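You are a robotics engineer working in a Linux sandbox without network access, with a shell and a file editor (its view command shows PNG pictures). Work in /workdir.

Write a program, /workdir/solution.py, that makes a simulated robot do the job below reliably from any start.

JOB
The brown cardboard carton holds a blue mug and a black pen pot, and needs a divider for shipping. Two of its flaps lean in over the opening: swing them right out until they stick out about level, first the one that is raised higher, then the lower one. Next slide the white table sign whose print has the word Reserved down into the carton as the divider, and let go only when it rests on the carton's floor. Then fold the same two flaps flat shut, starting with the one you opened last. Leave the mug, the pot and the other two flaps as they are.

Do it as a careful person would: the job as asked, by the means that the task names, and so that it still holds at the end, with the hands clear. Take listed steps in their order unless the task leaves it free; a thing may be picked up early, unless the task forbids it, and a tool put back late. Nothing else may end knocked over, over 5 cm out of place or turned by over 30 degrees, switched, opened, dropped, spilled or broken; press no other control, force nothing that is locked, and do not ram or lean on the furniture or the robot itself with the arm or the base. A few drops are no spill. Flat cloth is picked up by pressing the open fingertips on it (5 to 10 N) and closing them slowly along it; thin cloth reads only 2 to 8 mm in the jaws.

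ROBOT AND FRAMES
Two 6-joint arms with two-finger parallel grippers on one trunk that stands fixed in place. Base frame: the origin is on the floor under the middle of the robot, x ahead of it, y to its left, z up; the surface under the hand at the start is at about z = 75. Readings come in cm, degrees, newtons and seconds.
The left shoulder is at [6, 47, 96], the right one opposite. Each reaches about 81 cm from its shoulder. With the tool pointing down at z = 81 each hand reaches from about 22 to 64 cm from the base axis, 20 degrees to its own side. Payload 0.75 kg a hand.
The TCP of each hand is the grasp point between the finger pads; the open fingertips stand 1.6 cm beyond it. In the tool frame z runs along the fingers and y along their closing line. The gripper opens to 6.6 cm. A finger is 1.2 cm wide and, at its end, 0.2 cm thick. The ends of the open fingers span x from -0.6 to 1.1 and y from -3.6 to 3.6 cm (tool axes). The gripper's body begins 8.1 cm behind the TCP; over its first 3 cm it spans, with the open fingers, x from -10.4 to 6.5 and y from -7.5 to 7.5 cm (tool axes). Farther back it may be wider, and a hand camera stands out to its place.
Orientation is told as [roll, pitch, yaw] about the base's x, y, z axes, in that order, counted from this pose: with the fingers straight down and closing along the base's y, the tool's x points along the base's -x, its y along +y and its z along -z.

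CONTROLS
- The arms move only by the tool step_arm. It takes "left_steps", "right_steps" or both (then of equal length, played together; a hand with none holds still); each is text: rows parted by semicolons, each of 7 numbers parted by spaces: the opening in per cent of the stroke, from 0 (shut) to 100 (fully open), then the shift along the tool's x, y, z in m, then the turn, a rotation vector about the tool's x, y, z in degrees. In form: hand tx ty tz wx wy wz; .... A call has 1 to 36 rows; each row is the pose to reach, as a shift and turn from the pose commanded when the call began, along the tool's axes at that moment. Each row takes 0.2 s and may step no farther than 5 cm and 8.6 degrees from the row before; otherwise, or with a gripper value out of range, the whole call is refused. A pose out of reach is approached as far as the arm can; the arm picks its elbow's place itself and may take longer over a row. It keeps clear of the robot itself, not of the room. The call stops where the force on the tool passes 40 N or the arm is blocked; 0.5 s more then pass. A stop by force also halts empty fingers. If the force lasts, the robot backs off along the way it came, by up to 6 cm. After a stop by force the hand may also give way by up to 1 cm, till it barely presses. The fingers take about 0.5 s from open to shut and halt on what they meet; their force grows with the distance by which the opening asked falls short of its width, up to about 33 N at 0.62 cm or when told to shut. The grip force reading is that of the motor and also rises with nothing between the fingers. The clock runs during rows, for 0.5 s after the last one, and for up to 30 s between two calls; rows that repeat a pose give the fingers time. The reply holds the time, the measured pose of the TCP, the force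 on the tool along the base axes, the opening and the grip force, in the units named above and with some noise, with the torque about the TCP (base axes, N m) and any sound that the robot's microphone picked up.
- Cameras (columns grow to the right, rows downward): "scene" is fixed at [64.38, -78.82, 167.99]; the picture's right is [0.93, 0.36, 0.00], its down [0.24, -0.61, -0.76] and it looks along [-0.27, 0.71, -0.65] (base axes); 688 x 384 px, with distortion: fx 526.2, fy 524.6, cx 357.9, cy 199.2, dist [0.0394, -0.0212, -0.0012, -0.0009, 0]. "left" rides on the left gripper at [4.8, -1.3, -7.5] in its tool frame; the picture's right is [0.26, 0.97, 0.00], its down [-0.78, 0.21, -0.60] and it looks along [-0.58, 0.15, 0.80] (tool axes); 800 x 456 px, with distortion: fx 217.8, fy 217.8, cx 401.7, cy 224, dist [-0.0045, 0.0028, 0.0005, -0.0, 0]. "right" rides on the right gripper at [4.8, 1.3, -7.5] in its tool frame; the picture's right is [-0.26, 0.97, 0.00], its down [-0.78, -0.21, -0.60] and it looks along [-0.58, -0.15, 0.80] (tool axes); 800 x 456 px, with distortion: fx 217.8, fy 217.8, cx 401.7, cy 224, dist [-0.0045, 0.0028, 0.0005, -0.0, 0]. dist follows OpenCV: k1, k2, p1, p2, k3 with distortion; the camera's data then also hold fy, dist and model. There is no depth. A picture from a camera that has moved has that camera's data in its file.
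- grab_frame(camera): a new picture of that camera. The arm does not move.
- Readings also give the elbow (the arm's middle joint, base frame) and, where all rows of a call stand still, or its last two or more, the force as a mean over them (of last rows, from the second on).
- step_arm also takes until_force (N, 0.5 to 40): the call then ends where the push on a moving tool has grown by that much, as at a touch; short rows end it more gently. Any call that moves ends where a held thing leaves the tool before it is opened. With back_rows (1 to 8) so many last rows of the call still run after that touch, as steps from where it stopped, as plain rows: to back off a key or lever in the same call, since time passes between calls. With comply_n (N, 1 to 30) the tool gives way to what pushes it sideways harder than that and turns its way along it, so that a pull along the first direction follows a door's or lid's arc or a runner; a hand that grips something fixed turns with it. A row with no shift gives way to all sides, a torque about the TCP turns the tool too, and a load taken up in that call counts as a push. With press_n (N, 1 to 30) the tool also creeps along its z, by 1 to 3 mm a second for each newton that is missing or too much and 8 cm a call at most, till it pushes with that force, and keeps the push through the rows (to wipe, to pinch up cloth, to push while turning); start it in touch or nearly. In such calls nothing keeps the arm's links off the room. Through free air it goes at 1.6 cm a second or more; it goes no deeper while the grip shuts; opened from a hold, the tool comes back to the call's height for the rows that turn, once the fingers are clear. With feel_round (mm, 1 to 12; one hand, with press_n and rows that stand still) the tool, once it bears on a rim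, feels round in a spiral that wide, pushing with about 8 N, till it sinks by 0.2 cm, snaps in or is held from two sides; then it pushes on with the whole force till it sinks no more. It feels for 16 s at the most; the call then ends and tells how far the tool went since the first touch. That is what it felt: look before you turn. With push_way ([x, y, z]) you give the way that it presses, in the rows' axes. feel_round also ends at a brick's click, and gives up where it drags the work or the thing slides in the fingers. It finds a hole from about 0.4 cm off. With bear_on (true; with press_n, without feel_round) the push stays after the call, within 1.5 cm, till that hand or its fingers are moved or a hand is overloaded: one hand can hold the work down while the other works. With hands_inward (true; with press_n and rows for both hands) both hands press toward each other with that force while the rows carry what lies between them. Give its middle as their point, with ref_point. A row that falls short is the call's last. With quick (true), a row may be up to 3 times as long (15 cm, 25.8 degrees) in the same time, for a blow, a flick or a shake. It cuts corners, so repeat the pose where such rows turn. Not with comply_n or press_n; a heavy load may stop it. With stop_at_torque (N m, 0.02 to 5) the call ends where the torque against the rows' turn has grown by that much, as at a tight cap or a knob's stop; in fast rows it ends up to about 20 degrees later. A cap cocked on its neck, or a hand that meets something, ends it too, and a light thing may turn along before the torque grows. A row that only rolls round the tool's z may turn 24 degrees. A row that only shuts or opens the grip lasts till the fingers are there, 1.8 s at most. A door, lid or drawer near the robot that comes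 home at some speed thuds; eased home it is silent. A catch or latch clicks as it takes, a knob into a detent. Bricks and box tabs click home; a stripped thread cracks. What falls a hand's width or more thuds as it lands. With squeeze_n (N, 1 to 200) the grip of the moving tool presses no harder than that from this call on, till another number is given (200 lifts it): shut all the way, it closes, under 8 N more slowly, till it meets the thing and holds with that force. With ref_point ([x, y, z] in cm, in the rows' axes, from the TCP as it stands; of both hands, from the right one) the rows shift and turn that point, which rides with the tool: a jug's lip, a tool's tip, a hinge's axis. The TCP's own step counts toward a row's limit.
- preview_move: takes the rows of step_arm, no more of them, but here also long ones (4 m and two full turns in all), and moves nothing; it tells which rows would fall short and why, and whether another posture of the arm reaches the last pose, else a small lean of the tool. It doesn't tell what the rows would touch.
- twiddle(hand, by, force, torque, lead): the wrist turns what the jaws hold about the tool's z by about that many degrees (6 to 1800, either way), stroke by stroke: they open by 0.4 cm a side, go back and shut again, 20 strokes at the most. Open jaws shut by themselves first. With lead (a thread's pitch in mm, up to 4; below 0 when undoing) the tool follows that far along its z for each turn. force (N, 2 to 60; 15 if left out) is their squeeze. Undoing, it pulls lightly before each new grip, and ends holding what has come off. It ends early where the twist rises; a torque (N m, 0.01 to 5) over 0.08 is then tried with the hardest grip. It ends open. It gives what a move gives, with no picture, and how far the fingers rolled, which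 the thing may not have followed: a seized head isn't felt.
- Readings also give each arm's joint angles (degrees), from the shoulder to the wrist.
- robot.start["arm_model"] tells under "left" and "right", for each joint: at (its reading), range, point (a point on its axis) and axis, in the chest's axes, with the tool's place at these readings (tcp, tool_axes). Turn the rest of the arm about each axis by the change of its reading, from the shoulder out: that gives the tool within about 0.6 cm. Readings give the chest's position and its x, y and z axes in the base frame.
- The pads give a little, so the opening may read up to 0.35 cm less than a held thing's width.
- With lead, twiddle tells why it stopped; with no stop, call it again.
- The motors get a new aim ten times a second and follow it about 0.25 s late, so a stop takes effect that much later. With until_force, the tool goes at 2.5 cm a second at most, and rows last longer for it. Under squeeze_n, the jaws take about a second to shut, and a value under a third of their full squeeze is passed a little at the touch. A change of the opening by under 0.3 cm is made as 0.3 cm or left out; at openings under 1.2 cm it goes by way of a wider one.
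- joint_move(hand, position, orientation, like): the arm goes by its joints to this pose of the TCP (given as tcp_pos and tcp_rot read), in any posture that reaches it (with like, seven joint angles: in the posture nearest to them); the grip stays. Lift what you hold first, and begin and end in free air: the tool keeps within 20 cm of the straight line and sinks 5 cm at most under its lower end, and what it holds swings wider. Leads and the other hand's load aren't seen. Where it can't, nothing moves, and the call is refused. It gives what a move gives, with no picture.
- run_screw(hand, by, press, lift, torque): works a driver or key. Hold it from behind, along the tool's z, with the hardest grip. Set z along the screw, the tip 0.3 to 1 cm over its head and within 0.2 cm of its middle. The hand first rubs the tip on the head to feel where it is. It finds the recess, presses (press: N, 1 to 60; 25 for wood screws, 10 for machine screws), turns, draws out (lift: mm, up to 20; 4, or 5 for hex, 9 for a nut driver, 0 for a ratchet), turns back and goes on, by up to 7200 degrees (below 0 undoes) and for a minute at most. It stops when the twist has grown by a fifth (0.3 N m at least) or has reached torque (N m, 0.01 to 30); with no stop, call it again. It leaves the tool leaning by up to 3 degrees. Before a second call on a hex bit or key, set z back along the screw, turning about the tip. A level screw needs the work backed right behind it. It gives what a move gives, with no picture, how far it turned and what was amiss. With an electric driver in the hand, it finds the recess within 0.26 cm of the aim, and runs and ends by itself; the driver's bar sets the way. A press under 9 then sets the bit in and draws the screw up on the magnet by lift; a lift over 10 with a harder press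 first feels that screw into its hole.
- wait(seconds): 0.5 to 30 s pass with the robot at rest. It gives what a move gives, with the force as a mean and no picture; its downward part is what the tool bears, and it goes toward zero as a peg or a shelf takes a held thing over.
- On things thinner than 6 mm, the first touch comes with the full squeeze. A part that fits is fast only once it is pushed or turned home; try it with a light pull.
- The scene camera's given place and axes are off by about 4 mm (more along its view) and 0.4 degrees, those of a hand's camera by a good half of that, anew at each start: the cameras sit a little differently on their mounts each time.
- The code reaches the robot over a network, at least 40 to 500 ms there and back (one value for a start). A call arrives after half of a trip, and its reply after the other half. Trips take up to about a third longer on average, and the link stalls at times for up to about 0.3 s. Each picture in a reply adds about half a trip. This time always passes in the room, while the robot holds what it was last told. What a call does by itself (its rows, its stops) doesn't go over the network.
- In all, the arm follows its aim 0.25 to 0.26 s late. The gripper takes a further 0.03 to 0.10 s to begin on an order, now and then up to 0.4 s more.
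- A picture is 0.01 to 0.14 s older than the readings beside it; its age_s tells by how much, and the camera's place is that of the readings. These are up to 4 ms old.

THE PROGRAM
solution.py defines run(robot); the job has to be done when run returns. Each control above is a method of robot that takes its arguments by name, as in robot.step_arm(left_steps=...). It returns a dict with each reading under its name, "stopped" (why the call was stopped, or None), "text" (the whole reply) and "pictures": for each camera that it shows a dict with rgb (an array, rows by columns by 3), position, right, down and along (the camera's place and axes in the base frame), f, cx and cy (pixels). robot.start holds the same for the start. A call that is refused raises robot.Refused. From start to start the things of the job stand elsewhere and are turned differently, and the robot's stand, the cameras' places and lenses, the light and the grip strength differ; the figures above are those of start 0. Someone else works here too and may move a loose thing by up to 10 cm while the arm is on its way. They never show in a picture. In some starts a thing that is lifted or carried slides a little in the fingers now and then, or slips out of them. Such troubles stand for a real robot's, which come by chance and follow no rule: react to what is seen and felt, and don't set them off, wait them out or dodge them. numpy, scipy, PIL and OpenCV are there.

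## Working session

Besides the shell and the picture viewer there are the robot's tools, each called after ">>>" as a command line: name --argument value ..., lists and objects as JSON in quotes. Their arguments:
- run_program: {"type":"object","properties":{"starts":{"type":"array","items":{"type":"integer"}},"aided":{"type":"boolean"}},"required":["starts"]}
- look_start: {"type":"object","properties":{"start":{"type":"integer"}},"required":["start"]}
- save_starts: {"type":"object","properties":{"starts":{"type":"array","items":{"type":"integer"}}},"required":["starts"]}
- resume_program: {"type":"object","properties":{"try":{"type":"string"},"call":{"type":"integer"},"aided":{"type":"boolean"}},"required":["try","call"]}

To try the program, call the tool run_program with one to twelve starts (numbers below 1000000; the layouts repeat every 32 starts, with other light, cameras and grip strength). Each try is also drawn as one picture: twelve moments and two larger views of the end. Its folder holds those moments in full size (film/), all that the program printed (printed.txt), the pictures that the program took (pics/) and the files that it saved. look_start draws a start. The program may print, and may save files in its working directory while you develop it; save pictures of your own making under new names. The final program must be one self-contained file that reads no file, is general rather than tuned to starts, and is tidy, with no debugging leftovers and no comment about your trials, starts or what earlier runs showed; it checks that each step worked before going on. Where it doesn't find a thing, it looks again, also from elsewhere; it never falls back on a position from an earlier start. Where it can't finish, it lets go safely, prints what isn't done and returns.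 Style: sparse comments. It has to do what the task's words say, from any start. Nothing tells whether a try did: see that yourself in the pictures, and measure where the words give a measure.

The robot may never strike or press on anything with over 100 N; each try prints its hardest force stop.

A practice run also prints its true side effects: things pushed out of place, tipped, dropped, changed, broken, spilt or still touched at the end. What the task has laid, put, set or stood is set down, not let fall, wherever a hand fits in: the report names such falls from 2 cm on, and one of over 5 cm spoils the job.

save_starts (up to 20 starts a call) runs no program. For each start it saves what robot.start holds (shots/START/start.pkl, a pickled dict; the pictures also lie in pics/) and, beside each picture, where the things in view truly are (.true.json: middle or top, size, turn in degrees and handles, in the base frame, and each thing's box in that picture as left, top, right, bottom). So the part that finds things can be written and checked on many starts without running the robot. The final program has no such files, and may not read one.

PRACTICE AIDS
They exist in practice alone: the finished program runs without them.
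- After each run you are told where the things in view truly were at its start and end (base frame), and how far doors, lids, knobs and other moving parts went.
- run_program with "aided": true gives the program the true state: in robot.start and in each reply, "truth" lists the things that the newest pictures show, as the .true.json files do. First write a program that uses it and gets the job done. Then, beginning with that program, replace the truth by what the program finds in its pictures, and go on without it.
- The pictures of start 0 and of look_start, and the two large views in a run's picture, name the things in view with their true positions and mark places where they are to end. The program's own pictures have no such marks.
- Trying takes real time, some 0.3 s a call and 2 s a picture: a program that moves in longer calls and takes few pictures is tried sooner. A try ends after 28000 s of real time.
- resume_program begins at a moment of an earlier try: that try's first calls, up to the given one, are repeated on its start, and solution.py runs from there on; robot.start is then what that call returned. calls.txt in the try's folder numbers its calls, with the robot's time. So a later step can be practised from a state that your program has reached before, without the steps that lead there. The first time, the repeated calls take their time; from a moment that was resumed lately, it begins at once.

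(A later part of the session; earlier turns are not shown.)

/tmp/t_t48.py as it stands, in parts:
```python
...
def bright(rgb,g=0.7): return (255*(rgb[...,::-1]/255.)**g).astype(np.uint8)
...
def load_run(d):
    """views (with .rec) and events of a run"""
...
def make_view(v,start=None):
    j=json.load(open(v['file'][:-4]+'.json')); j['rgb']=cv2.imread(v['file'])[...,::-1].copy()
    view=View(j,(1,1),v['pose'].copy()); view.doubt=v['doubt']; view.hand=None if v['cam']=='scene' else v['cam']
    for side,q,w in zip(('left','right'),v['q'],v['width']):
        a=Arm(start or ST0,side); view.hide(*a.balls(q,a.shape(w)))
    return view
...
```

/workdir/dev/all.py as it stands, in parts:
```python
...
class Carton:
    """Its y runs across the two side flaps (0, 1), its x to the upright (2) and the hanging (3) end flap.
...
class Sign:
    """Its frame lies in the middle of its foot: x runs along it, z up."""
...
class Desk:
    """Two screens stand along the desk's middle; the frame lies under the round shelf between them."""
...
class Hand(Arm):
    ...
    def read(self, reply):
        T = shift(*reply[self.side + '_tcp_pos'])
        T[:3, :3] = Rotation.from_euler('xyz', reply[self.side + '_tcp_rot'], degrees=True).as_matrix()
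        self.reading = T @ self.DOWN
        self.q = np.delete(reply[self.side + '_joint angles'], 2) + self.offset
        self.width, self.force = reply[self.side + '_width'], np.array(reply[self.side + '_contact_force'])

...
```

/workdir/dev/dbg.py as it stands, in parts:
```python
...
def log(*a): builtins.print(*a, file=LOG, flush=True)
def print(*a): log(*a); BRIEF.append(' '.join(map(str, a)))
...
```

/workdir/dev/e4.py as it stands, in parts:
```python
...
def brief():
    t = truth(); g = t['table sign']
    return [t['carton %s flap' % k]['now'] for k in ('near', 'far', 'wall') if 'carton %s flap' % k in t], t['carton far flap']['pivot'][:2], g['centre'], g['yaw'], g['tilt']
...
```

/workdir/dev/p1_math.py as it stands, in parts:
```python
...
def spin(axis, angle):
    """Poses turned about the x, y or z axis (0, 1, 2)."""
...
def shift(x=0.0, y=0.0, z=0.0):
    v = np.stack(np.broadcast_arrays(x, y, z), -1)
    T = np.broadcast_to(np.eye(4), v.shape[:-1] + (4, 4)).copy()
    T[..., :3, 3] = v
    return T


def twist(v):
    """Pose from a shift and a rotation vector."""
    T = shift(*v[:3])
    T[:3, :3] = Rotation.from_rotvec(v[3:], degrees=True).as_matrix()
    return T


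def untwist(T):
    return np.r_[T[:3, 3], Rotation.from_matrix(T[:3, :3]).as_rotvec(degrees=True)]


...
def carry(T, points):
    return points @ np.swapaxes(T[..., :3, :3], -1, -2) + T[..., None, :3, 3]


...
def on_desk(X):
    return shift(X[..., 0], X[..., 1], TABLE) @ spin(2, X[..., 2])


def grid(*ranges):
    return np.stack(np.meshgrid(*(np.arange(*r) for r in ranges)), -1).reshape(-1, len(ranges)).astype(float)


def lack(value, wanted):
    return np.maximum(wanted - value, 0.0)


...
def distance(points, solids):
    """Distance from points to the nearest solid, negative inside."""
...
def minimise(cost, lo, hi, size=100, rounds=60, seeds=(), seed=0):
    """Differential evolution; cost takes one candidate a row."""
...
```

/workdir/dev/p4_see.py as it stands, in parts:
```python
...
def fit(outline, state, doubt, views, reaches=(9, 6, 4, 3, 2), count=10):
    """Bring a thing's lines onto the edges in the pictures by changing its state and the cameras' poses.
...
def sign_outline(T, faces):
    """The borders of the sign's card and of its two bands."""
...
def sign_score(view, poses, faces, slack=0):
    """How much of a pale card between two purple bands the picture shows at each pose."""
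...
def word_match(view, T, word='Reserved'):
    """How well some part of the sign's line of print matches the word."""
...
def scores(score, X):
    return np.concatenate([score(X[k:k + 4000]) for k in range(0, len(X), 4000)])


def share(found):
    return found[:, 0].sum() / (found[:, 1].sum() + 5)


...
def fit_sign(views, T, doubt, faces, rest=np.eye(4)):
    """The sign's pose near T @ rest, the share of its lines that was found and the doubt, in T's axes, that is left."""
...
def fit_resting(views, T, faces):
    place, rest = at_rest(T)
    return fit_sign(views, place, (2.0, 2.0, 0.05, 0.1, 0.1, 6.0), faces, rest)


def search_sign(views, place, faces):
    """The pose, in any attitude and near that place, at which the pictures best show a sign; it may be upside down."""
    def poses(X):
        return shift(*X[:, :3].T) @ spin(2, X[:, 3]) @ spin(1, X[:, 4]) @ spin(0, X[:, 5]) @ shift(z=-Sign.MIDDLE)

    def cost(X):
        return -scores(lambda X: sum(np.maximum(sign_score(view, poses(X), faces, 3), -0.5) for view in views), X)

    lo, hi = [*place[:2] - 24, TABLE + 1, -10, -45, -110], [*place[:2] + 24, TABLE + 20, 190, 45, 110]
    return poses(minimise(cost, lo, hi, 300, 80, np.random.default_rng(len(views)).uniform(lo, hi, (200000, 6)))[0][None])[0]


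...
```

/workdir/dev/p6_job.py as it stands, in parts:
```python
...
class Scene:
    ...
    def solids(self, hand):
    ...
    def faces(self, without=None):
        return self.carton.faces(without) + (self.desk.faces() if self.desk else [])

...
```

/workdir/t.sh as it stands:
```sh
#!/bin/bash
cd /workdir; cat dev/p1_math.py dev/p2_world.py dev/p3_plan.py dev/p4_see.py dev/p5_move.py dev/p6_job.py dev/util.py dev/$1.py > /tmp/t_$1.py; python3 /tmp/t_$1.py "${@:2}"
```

```bash
cd /workdir && cat > dev/brief.sh <<'E'
#!/bin/bash
# brief.sh RUN [from] [to] [pattern of extra lines to keep]
awk -v a=${2:-0} -v b=${3:-9999} '{ if ($1 ~ /^[0-9]+$/) n=$1; if (n>=a && n<=b) print }' /workdir/runs/$1/log.txt | grep -v "^        \(${4:-track\|place_costs\|orient\|plan_\|room\|fit_sign}\)" | sed -e 's/ C \[[^]]*\]//' -e 's/ \[[0-9]*s [0-9]*MB\]//' | cut -c1-200
E
chmod +x dev/brief.sh; dev/brief.sh 021_start61 60 260 'track\|orient\|room\|plan_sw'; head -20 runs/021_start91/log.txt | cut -c1-180
```

```text
  63  203s see_carton(1,)  dC [-0.4  0.6 -0. ] true [100.8, 99.4, 3.0, 128.5] dS [-0.2 -0.4 -0. ] yaw -0 tilt 0/0
  63  203s stroke(1, 95)  dC [-0.4  0.6 -0. ] true [100.8, 99.4, 3.0, 128.5] dS [-0.2 -0.4 -0. ] yaw -0 tilt 0/0
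        place_costs left 2.1
        place_costs right 0.1
        fit_sign [56.2 29.3 75.  -0.  -0.  83.6] share 0.88 left [0.5 0.5 0.  0.1 0.1 1.1]
        fit_sign [55.5 29.1 75.  -0.  -0.  83.9] share 0.81 left [0.4 0.3 0.  0.1 0.1 0.8]
        word_match 0.64
  67  218s inspect_sign(0,)  dC [-0.4  0.6 -0. ] true [100.8, 99.4, 3.0, 128.5]
  67  218s see_sign()  dC [-0.4  0.6 -0. ] true [100.8, 99.4, 3.0, 128.5] dS [-0.1  0.1 -0. ] yaw -0 tilt 0/0
        edge_aside -0.10 0.31
  75  239s take()  dC [-0.4  0.6 -0. ] true [100.7, 99.4, 3.0, 128.5] dS [-0.   0.1 -0. ] yaw -0 tilt 0/0
  78  242s pick()  dC [-0.4  0.6 -0. ] true [98.2, 99.4, 3.0, 128.5] dS [0.1 0.2 0.1] yaw 0 tilt 1/1
        place_costs left 2.2
        fit_sign [58.1 34.8 78.1  1.5 -0.6 83.3] share 0.88 left [0.6 0.4 0.6 1.4 1.1 1.2]
  83  253s see_held()  dC [-0.4  0.6 -0. ] true [98.2, 99.4, 3.0, 128.5] dS [0.3 1.4 0.2] yaw -1 tilt 1/1
        place_costs left 18.4
        place_costs left 18.4
        plan_handover [22.3 -5.2 95.6 -0.2 -2.1 90. ] cost 1.7
        fit_sign [21.8 -6.6 95.2  1.7 -0.1 90.1] share 0.92 left [0.3 0.3 0.4 0.9 1.  0.8]
  90  280s see_held()  dC [-0.4  0.6 -0. ] true [98.2, 99.4, 3.0, 128.5] dS [-0.2  0.4  0.2] yaw 0 tilt 1/1
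        place_costs left 5.4
  90  280s hand_over()  dC [-0.4  0.6 -0. ] true [98.2, 99.4, 3.0, 128.5] dS [-0.2  0.4  0.2] yaw 0 tilt 1/1
        place_costs left 5.4
        fit_sign [21.6 -6.7 95.   2.2  0.6 90. ] share 0.88 left [0.3 0.3 0.4 0.9 0.9 0.8]
  94  284s see_held()  dC [-0.4  0.6 -0. ] true [98.2, 99.4, 3.0, 128.5] dS [-0.2  0.3  0. ] yaw -0 tilt 2/2
        place_costs left 4.4
        place_costs left 3.0
DROP at 98 in carton frame [ -0.   0.  11.   3.   4. -89.] -> [-0.2 -0.7  5.8] tilt 0
  99  302s set_down() raised dC [-0.4  0.6 -0. ] true [98.2, 99.4, 3.0, 128.5] dS [-0.1 -0.3 10.5] yaw 0 tilt 4/0
Setback: the left arm was stopped: DROPPED.
 107  320s see_carton(0,)  dC [-0.5  0.6 -0.1] true [98.2, 99.4, 3.0, 128.5]
 114  335s see_carton(1,)  dC [-0.4  0.8  0.2] true [98.2, 99.4, 3.0, 128.5]
 121  351s see_carton(2,)  dC [-0.3  0.9  0.2] true [98.2, 99.4, 3.0, 128.5]
 128  365s see_carton(3,)  dC [-0.5  0.8  0.1] true [98.2, 99.4, 3.0, 128.5]
 128  365s recover()  dC [-0.5  0.8  0.1] true [98.2, 99.4, 3.0, 128.5]
        place_costs left 1.8
        place_costs right 0.1
        fit_sign [ 49.4 -10.8  71.1   5.8  46.3  -9.8] share 0.40 left [1.3 0.8 1.  2.6 3.3 1.6]
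        fit_sign [  56.5  -12.9   80.   -10.3 -130.7   -6.5] share 0.33 left [1.3 0.8 0.9 2.6 3.3 1.6]
        fit_sign [41.5 -4.1 74.6  5.  36.6 88.4] share 0.48 left [0.9 0.6 0.7 2.1 1.8 1.6]
        fit_sign [  46.1   -1.3   84.2   93.5 -104.2   -8.8] share 0.58 left [0.8 0.7 0.6 2.  1.5 1.3]
        fit_sign [  45.8   -0.7   84.8   92.3 -105.3    0.4] share 0.46 left [0.5 0.5 0.4 1.5 1.2 0.9]
        fit_sign [40.8 -5.  75.2 10.8 43.5 84.2] share 0.40 left [0.5 0.5 0.5 2.  1.1 1.1]
        fit_sign [ 44.2  -5.2  79.9  19.  -20.7 110.1] share 0.75 left [0.5 0.4 0.7 0.7 2.3 0.9]
        fit_sign [  45.2   -9.5   89.  -135.5   95.2   17.2] share 0.83 left [0.4 0.4 0.6 0.7 2.  0.8]
        fit_sign [  45.7   -9.    87.7 -137.6  101.9    9.9] share 0.88 left [0.4 0.4 0.6 0.7 2.  0.8]
        fit_sign [ 45.7  -6.1  76.6   9.1 -10.7 107.1] share 0.87 left [0.5 0.4 0.6 0.7 1.9 0.8]
        word_match 0.45
 153  452s find_fallen()  dC [-0.5  0.8  0.1] true [98.2, 99.4, 3.0, 128.5]
        fit_sign [ 52.5  -0.5  77.4 -66.6 -94.5  75.2] share 0.38 left [0.7 0.8 0.  0.1 0.1 1.4]
        fit_sign [ 44.5 -15.6  77.4  76.8  81.6  64.9] share 0.36 left [0.7 0.7 0.  0.1 0.1 1.6]
        fit_sign [  51.6   -2.5   77.4 -103.    -2.2    1.7] share 0.41 left [2.  0.7 0.  0.1 0.1 2.1]
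        fit_sign [ 47.2  -8.   75.   -0.   -0.  103.3] share 0.70 left [0.6 0.6 0.  0.1 0.1 0.9]
        fit_sign [ 47.   -8.1  75.   -0.   -0.  103.2] share 0.69 left [0.4 0.4 0.  0.1 0.1 0.7]
        word_match 0.54
        fit_sign [ 45.2 -14.2  77.4  71.6  88.6  70.5] share 0.75 left [0.7 0.7 0.  0.1 0.1 1. ]
        fit_sign [ 45.4 -13.8  77.4  71.7  88.5  70.4] share 0.83 left [0.5 0.4 0.  0.1 0.1 0.7]
        word_match 0.36
 164  471s inspect_sign(0,)  dC [-0.5  0.8  0.1] true [98.2, 99.4, 3.0, 128.5]
 164  471s see_sign()  dC [-0.5  0.8  0.1] true [98.2, 99.4, 3.0, 128.5] dS [ 3.7 -3.9 -4.6] yaw -1 tilt 103/0
 171  487s take()  dC [-0.6  0.8  0.1] true [98.3, 99.5, 3.0, 128.6] dS [ 5.4 -3.6 -4.8] yaw -7 tilt 103/6
 174  491s pick()  dC [1.7 0.9 0.9] true [98.4, 99.6, 3.0, 128.6] dS [ 4.3 -4.1 -5. ] yaw 0 tilt 106/14
        place_costs right 634.8
        place_costs right 634.8
        plan_handover [ 29.7  25.1  95.5  -3.2   3.2 124.7] cost 1.5
        fit_sign [ 29.5  26.   96.4  -5.2   4.9 124.8] share 0.39 left [1.4 0.3 1.4 1.1 6.4 0.9]
        fit_sign [ 30.2  24.8  96.8 -15.9  12.1 123.7] share 0.43 left [2.8 0.3 1.4 1.2 8.4 1. ]
        fit_sign [ 31.5  22.8  97.2 -22.8  17.8 121.5] share 0.36 left [0.5 0.2 0.5 1.  1.3 0.7]
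 188  524s see_held()  dC [ 1.4 -1.2 -1.1] true [98.5, 99.7, 3.0, 128.7] dS [ 6.2 -1.   5.7] yaw -1 tilt 5/89
        place_costs right 634.8
        edge_aside 1.10 0.00
 195  540s take() raised dC [ 1.4 -1.2 -1.1] true [98.5, 99.7, 3.0, 128.7] dS [ 6.2 -1.   5.2] yaw -1 tilt 5/90
 195  540s hand_over() raised dC [ 1.4 -1.2 -1.1] true [98.5, 99.7, 3.0, 128.7] dS [ 6.2 -1.   5.2] yaw -1 tilt 5/90
Setback: the fingers missed the sign.
 199  547s see_carton()  dC [-0.5  0.4 -0.1] true [98.5, 99.7, 3.0, 128.7] dS [ 6.2 -1.   5. ] yaw -1 tilt 5/90
 199  547s recover()  dC [-0.5  0.4 -0.1] true [98.5, 99.7, 3.0, 128.7] dS [ 6.2 -1.   5. ] yaw -1 tilt 5/90
        place_costs left 0.2
        place_costs right 0.0
        place_costs right 634.8
        place_costs right 634.8
        plan_handover [ 31.7  26.3  98.5  -1.2   1.8 134.2] cost 1.7
        fit_sign [ 31.5  26.3  97.9  -1.1   3.2 134.2] share 0.00 left [1.5 0.5 1.5 1.5 7.  1.5]
        fit_sign [ 29.6  28.6  98.1   5.9  -2.7 132.9] share 0.56 left [3.4 0.3 1.5 1.1 9.2 0.9]
        fit_sign [ 29.4  28.7  98.1   4.2  -2.  134. ] share 0.53 left [3.5 0.3 1.4 1.1 9.1 1. ]
 213  584s see_held()  dC [-0.5  0.4 -0.1] true [98.5, 99.7, 3.0, 128.7] dS [4.2 1.9 6.7] yaw -1 tilt 4/89
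        place_costs right 627.4
        edge_aside 1.40 0.01
 220  601s take() raised dC [-0.5  0.4 -0.1] true [98.5, 99.7, 3.0, 128.7] dS [4.1 1.9 6.9] yaw -1 tilt 4/89
 220  601s hand_over() raised dC [-0.5  0.4 -0.1] true [98.5, 99.7, 3.0, 128.7] dS [4.1 1.9 6.9] yaw -1 tilt 4/89
Setback: the fingers missed the sign.
 224  608s see_carton()  dC [-0.5  0.5 -0. ] true [98.5, 99.7, 3.0, 128.7] dS [4.1 1.9 7. ] yaw -1 tilt 4/89
 224  608s recover()  dC [-0.5  0.5 -0. ] true [98.5, 99.7, 3.0, 128.7] dS [4.1 1.9 7. ] yaw -1 tilt 4/89
        place_costs left 0.2
        place_costs right 0.0
        place_costs right 627.4
        place_costs right 627.4
        plan_handover [ 31.5  27.5  98.   -2.7   2.2 128.9] cost 1.6
        fit_sign [ 32.2  26.7  99.2 -12.2   7.5 129.4] share 0.37 left [1.5 0.3 1.5 1.2 7.  0.9]
        fit_sign [ 31.3  27.8  96.8  -3.    3.3 129.1] share 0.00 left [4.  0.5 1.5 1.5 9.5 1.5]
        fit_sign [ 30.8  28.3  95.8  -4.7   6.3 129.5] share 0.37 left [0.6 0.2 0.5 0.9 1.6 0.9]
 238  648s see_held()  dC [-0.5  0.5 -0. ] true [98.5, 99.7, 3.0, 128.7] dS [3.9 2.2 5.6] yaw -1 tilt 4/88
        place_costs right 627.4
        edge_aside 1.50 0.28
 246  666s take() raised dC [-0.5  0.5 -0. ] true [98.5, 99.7, 3.0, 128.7] dS [3.9 2.2 5.1] yaw -1 tilt 4/88
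 246  666s hand_over() raised dC [-0.5  0.5 -0. ] true [98.5, 99.7, 3.0, 128.7] dS [3.9 2.2 5.1] yaw -1 tilt 4/88
Setback: the fingers missed the sign.
 250  673s see_carton()  dC [-0.5  0.4 -0.1] true [98.5, 99.7, 3.0, 128.7] dS [3.9 2.2 5. ] yaw -1 tilt 4/89
 250  673s recover()  dC [-0.5  0.4 -0.1] true [98.5, 99.7, 3.0, 128.7] dS [3.9 2.2 5. ] yaw -1 tilt 4/89
        place_costs left 0.2
        place_costs right 0.0
        place_costs right 627.4
        place_costs right 627.4
        plan_handover [ 31.5  27.5  98.1  -2.3   2.2 128.9] cost 1.6
        fit_sign [ 31.3  27.8  96.8  -3.    3.3 129.1] share 0.00 left [1.5 0.5 1.5 1.5 7.  1.5]
        fit_sign [ 31.3  27.8  96.8  -3.    3.3 129.1] share 0.00 left [4.  0.5 1.5 1.5 9.5 1.5]
        fit_sign [ 31.3  27.8  96.8  -3.    3.3 129.1] share 0.00 left [4.  0.5 1.5 1.5 9.5 1.5]
        orient_carton [ 58.1 -17.5  35.2 -36.8 -61.6   2.3 128. ] [[49.2 56.3]]
        orient_carton [ 40.6  -8.4 360.1 -41.2 -47.1   3.4 127.9] [[ 81.7 131. ]]
        orient_carton [ 62.5 -27.1 388.8 -56.1 -39.4   1.8 128.1] [[55.9 69.7]]
  12   41s find_carton()  C [ 62.5 -27.1 388.8 -56.1 -39.4   1.8 128.1] dC [  4.5 -11.   -6.2] true [-35.1, -60.2, 128.2] [71s 214MB]
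        orient_carton [ 62.9 -24.2 385.3 -39.1 -58.2   1.6 128. ] [[72.6 84.4]]
        orient_carton [ 61.2 -21.9 385.  -35.7 -61.3   2.  128.2] [[ 75.2 103.7]]
        orient_carton [ 62.  -22.6 386.  -36.5 -60.5   2.  127.1] [[ 64.3 105.6]]
        orient_carton [ 61.8 -21.2 385.6 -36.5 -60.8   1.6 127.7] [[84.1 87.4]]
        orient_carton [ 61.2 -21.1 386.7 -36.3 -61.    1.8 127.6] [[78.3 94.1]]
        orient_carton [ 60.4 -20.  388.5 -36.3 -61.1   2.4 128.1] [[ 97.3 104.6]]
        orient_carton [ 59.8 -19.6 389.3 -36.4 -61.1   2.8 127.4] [[ 99.6 109.8]]
        orient_carton [ 59.8 -18.8 390.6 -36.1 -60.9   2.4 128.6] [[101.4 115.9]]
Setback: the carton was moved.
  42  154s recover()  C [ 59.8 -18.8 390.6 -36.1 -60.9   2.4 128.6] dC [ 1.8 -2.7 -4.4] true [-35.1, -60.2, 3.0, 128.2] [0s 282MB]
        orient_carton [ 58.1 -17.5  35.1 -36.6 -61.3   2.5 128. ] [[50.  57.7]]
        orient_carton [ 38.5   5.1 180.  -54.9 -84.7   0.1 127.9] [[60.4 99.1]]
        orient_carton [ 57.8 -10.7 139.4 -18.3 -86.4   3.4 128. ] [[49.3 80.4]]
        orient_carton [ 39.5   1.1 179.7 -63.6 -42.8  -0.2 128. ] [[ 69.5 119.3]]
        orient_carton [ 58.5 -16.4  34.9 -36.7 -60.9   2.8 128.1] [[83.  88.9]]
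  58  207s find_carton()  C [ 58.5 -16.4  34.9 -36.7 -60.9   2.8 128.1] dC [ 0.5 -0.3 -0.1] true [-35.1, -60.2, 3.0, 128.2] [94s 282MB]
```

```bash
cd /workdir && cat > dev/t47.py <<'E'
V,E=load_run(sys.argv[1]); a,b=int(sys.argv[2]),int(sys.argv[3])
vs=[v for v in V if a<=v['n']<=b]; hs=[v for v in vs if v['cam']!='scene']+[v for v in vs if v['cam']=='scene'][:1]
print([(v['n'],v['cam']) for v in hs])
ims=[cv2.resize(bright(make_view(v).rgb),(640,365)) for v in hs[:9]]
while len(ims)%3: ims.append(0*ims[0])
cv2.imwrite('/tmp/m.png',np.vstack([np.hstack(ims[k:k+3]) for k in range(0,len(ims),3)]))
E
./t.sh t47 021_start61 129 164
```

```text
[(131, 'right'), (136, 'right'), (141, 'right'), (145, 'left'), (151, 'left'), (156, 'right'), (159, 'right'), (163, 'right'), (133, 'scene')]
```

View /tmp/m.png

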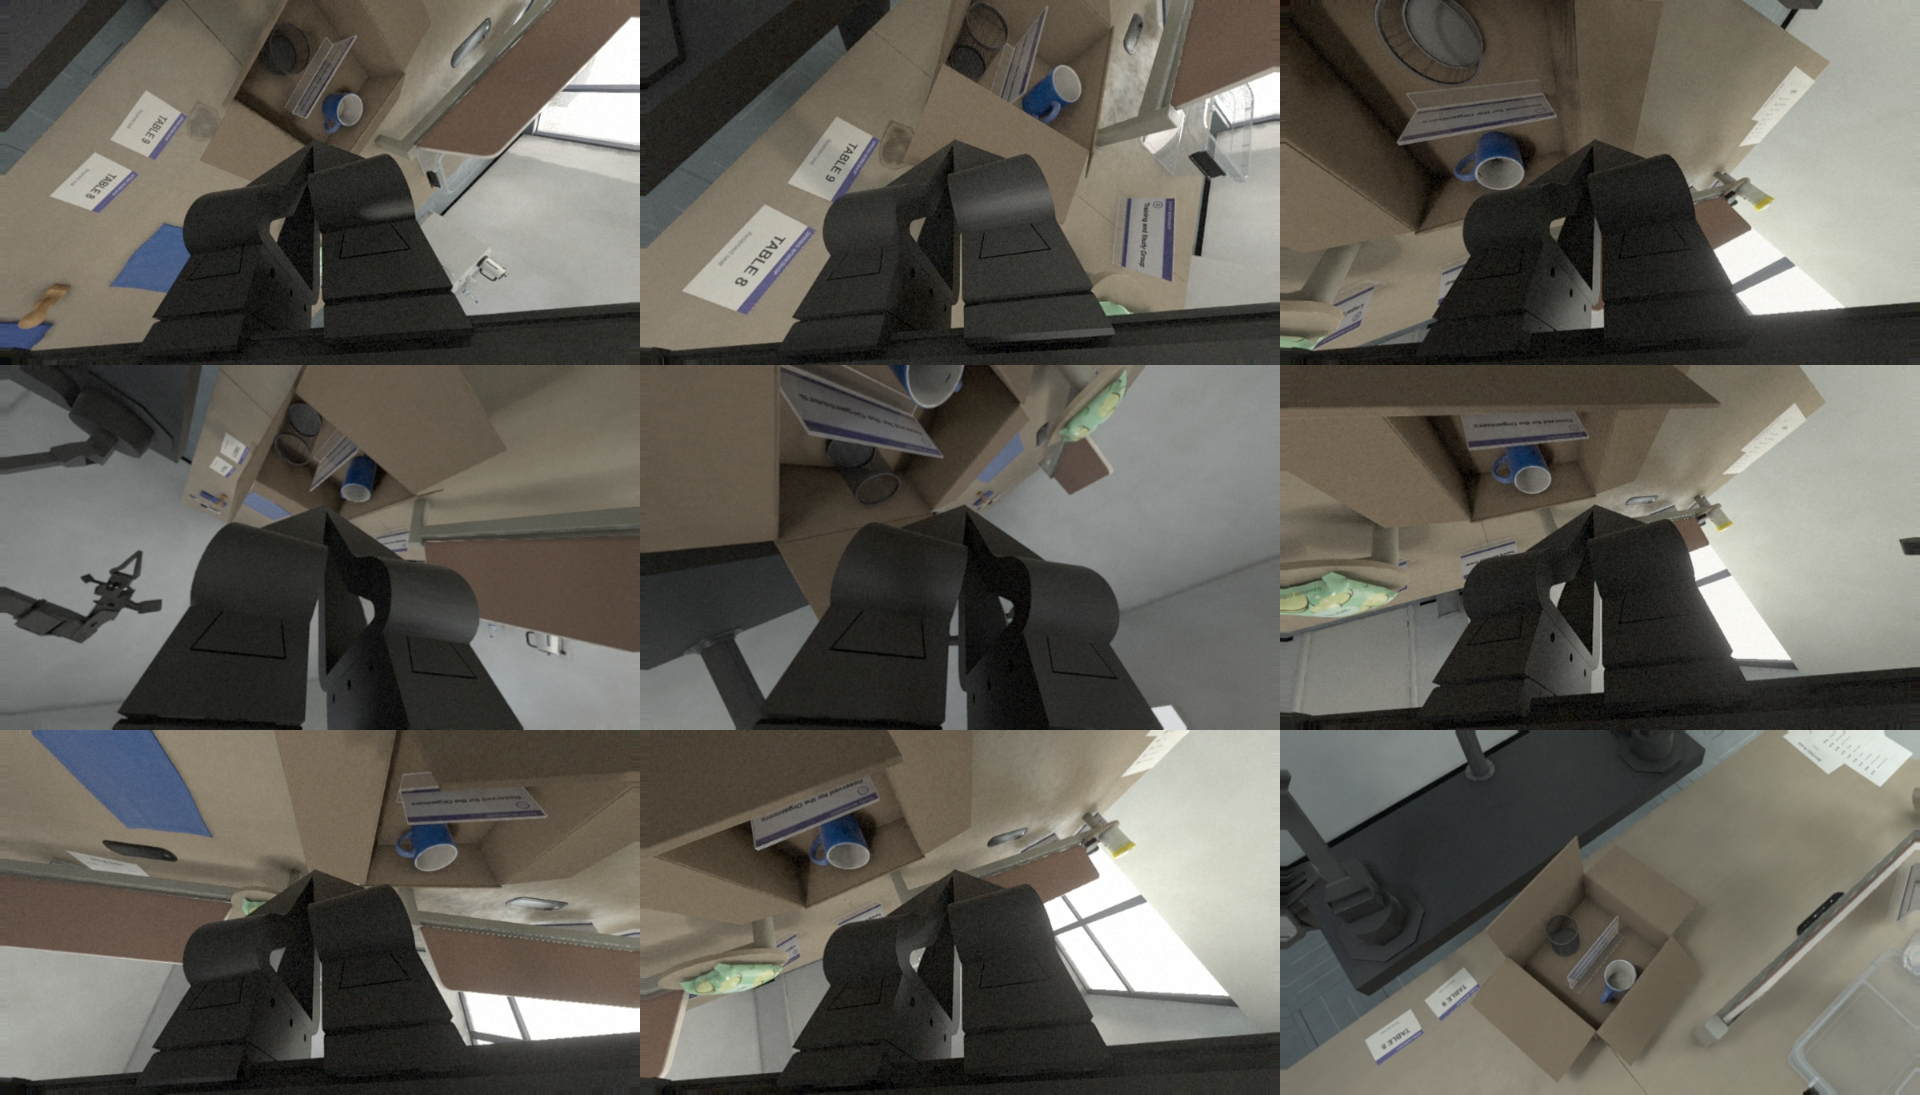

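```bash
cd /workdir && python3 - <<'E'
p='dev/p4_see.py'; s=open(p).read()
s=s[:s.index("def search_sign(views, place, faces):")]
s+='''def search_fallen(views, place, faces, solids):
    """The pose that the pictures bear out best of a sign that rests or leans near that place, and the share of its lines found."""
    def cost(T):
        sunk = lack(distance(carry(T, Sign.BALLS[::2, :3]), solids).min(-1), -0.5)
        return 2 * sunk - sum(np.maximum(sign_score(view, T, faces, 3), -0.5) for view in views)

    def leaning(X):
        return shift(*(place + X[:, :3]).T) @ spin(2, X[:, 3]) @ spin(1, X[:, 4]) @ spin(0, X[:, 5]) @ shift(z=-Sign.MIDDLE)

    options, level = [], on_desk(grid((-24, 25, 1.2), (-24, 25, 1.2), (0, 180, 6)) + [*place[:2], 0])
    for rest in Sign.RESTS:
        options.append((1.2, fit_resting(views, level[scores(cost, level @ rest).argmin()] @ rest, faces)[0]))
    lo, hi = [-24, -24, 1, -10, -45, -110], [24, 24, 20, 190, 45, 110]
    seeds = np.random.default_rng(len(views)).uniform(lo, hi, (150000, 6))
    T = leaning(minimise(lambda X: scores(lambda X: cost(leaning(X)), X), lo, hi, 300, 80, seeds)[0][None])[0]
    for guess in (T, T @ shift(z=2 * Sign.MIDDLE) @ spin(1, 180)):
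        options.append((1.0, fit_sign(views, guess, (1.5, 1.5, 1.5, 6, 6, 6), faces)[0]))
    found = [fit(lambda v: sign_outline(T @ twist(v), faces), np.zeros(6), np.full(6, 0.1), views, (4, 2))[3] for _, T in options]
    best = np.argmax([odds * (shown @ [1.5, -0.5]).sum() for (odds, _), shown in zip(options, found)])
    DBG[:] = [(untwist(T).round(), f.sum(0).round()) for (_, T), f in zip(options, found)]
    return options[best][1], share(found[best])
DBG = []
'''
open(p,'w').write(s)
E
cat > dev/t48.py <<'E'
import re
for run in eval(sys.argv[1]):
    V,E=load_run(run)
    for n0 in [int(x) for x in re.findall(r'DROP at (\d+)',open(f'runs/{run}/log.txt').read())]:
        e=[e for e in E if e['n']>=n0][0]
        n1=n0 if run<'021' else [x['n'] for x in E if x['n']>n0 and x['name']=='recover'][0]
        n2=min([x['n'] for x in E if x['n']>n1 and x['name']=='see_sign']+[9999])
        vs=[v for v in V if n1<v['n']<=n2]; hs=[v for v in vs if v['cam']!='scene']
        if not hs: continue
        sc=[v for v in vs if v['cam']=='scene' and v['n']>hs[0]['n']][0]
        c=Carton(*hs[min(1,len(hs)-1)]['carton']); desk=Desk(*e['desk'][:2,3],0); faces=c.faces()+desk.faces()
        g=sc['truth']['table sign']
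        if g['centre'][2]<70: continue
        for k in range(1,min(len(hs),3)+1):
            views=[make_view(v) for v in hs[:k]+[sc]]
            t=time.time(); T,found=search_fallen(views,np.r_[e['sign'][:2,3],75],faces,c.solids()+desk.solids()[-1:])
            err=carry(T,np.array([[0,0,5.4]]))[0]-g['centre']
            print(run,n0,k,'err',err,'tilt %.0f/%s'%(np.degrees(np.arccos(T[2,2])),g['tilt']),'found %.2f'%found,'word',[float('%.2f'%word_match(v,T)) for v in views[:-1]],'%.0fs'%(time.time()-t),flush=True)
            if np.abs(err).max()>1.5: print('      ',[list(d[1]) for d in DBG].__repr__().replace('np.float64','').replace('(','').replace(')',''))
E
export OMP_NUM_THREADS=1; (./t.sh t48 "['020_start50','020_start58','020_start55','021_start61','021_start63']" > /tmp/a.txt &  sleep 1; ./t.sh t48 "['020_start51','020_start54','021_start35','021_start82','021_start91']" > /tmp/b.txt; wait); cat /tmp/a.txt /tmp/b.txt
```

```text
020_start50 117 1 err [ 0.1 -0.4 -0.2] tilt 103/103 found 0.92 word [0.4] 5s
020_start50 117 2 err [ 0.  -0.4 -0.2] tilt 103/103 found 0.88 word [0.39, 0.39] 9s
020_start50 117 3 err [ 0.1 -0.4 -0.2] tilt 103/103 found 0.91 word [0.4, 0.39, 0.54] 9s
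020_start50 158 1 err [ 0.2 -1.1 -0.1] tilt 74/76 found 0.80 word [0.56] 4s
020_start50 158 2 err [ 0.5 -0.6  0.1] tilt 74/76 found 0.86 word [0.55, 0.72] 7s
020_start50 158 3 err [ 0.5 -0.6  0.1] tilt 74/76 found 0.92 word [0.56, 0.73, 0.69] 8s
020_start58 114 1 err [ 0.  -0.3 -0.3] tilt 91/90 found 0.63 word [0.41] 4s
020_start58 114 2 err [ 0.4 -0.2  0.1] tilt 91/90 found 0.66 word [0.39, 0.45] 7s
020_start58 114 3 err [ 0.5 -0.5  0. ] tilt 90/90 found 0.58 word [0.39, 0.44, 0.44] 8s
020_start55 98 1 err [-20.8 -32.1  -0.2] tilt 103/103 found 0.25 word [0.43] 4s
       [[13.0, 59.0], [9.0, 30.0], [16.0, 57.0], [10.0, 36.0], [10.0, 37.0]]
020_start55 98 2 err [ 14.9 -30.9  -0.2] tilt 103/103 found 0.50 word [0.39, 0.4] 6s
       [[9.0, 38.0], [17.0, 29.0], [3.0, 24.0], [31.0, 95.0], [32.0, 105.0]]
020_start55 98 3 err [ -2.2 -26.4  11.2] tilt 154/103 found 0.38 word [0.43, 0.23, 0.18] 7s
       [[17.0, 69.0], [6.0, 19.0], [8.0, 47.0], [50.0, 143.0], [54.0, 139.0]]
020_start55 137 1 err [ 4.  -9.4  7.8] tilt 139/103 found 0.11 word [0.32] 4s
       [[9.0, 30.0], [2.0, 8.0], [2.0, 9.0], [1.0, 4.0], [1.0, 4.0]]
020_start55 137 2 err [-1.7 -0.3  2. ] tilt 103/103 found 0.63 word [0.34, 0.55] 5s
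       [[12.0, 55.0], [20.0, 60.0], [21.0, 50.0], [43.0, 64.0], [38.0, 62.0]]
020_start55 137 3 err [ 0.   0.  -0.2] tilt 103/103 found 0.56 word [0.29, 0.42, 0.57] 8s
021_start61 98 1 err [-0.3  0.6 -0.4] tilt 0/0 found 0.73 word [0.51] 5s
021_start61 98 2 err [-0.3  0.6 -0.4] tilt 0/0 found 0.80 word [0.52, 0.28] 6s
021_start61 98 3 err [-0.3  0.5 -0.4] tilt 0/0 found 0.87 word [0.52, 0.28, 0.51] 8s
021_start63 87 1 err [-0.6  0.1 -0. ] tilt 0/0 found 0.91 word [0.36] 4s
021_start63 87 2 err [-0.6 -0.3 -0. ] tilt 0/0 found 0.95 word [0.36, 0.71] 6s
020_start51 95 1 err [ 2.4  7.5 -4.2] tilt 103/0 found 0.27 word [0.36] 4s
       [[5.0, 25.0], [9.0, 27.0], [9.0, 44.0], [9.0, 39.0], [10.0, 40.0]]
020_start51 95 2 err [-1.8  2.1  0.3] tilt 9/0 found 0.68 word [0.3, 0.69] 6s
       [[23.0, 83.0], [32.0, 95.0], [9.0, 44.0], [59.0, 81.0], [44.0, 87.0]]
020_start51 95 3 err [-3.   1.2  0.8] tilt 16/0 found 0.61 word [0.27, 0.64, 0.33] 7s
       [[23.0, 87.0], [14.0, 71.0], [14.0, 74.0], [60.0, 93.0], [49.0, 92.0]]
020_start51 109 1 err [ 0.7  0.8 -0.2] tilt 103/103 found 0.68 word [0.35] 4s
020_start51 109 2 err [ 0.6  0.9 -0.2] tilt 103/103 found 0.83 word [0.33, 0.55] 5s
020_start54 104 1 err [-0.8 -0.9 -0.4] tilt 0/0 found 0.47 word [0.41] 4s
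020_start54 104 2 err [-0.4 -0.7 -0.4] tilt 0/0 found 0.74 word [0.5, 0.33] 5s
020_start54 104 3 err [-0.4 -0.7 -0.4] tilt 0/0 found 0.64 word [0.5, 0.31, 0.35] 7s
020_start54 159 1 err [ 0.1 -0.  -0.4] tilt 0/0 found 0.57 word [0.46] 4s
020_start54 159 2 err [ 0.1  0.1 -0.4] tilt 0/0 found 0.64 word [0.46, 0.57] 6s
020_start54 159 3 err [ 0.1  0.1 -0.4] tilt 0/0 found 0.75 word [0.46, 0.56, 0.58] 8s
021_start35 86 1 err [-0.6  0.  -0.4] tilt 0/0 found 0.77 word [0.45] 6s
021_start35 86 2 err [-0.7  0.2 -0.4] tilt 0/0 found 0.80 word [0.44, 0.58] 6s
021_start35 86 3 err [-0.6  0.  -0.4] tilt 0/0 found 0.79 word [0.45, 0.58, 0.29] 7s
021_start82 137 1 err [ 0.3 -0.2 -0.2] tilt 103/103 found 0.80 word [0.52] 4s
021_start82 137 2 err [ 0.3 -0.1  0.1] tilt 100/103 found 0.85 word [0.52, 0.59] 6s
021_start91 152 1 err [ 1.4  0.5 -0.2] tilt 103/103 found 0.76 word [0.46] 4s
021_start91 152 2 err [ 1.3  0.4 -0.2] tilt 103/103 found 0.83 word [0.47, 0.69] 6s
```

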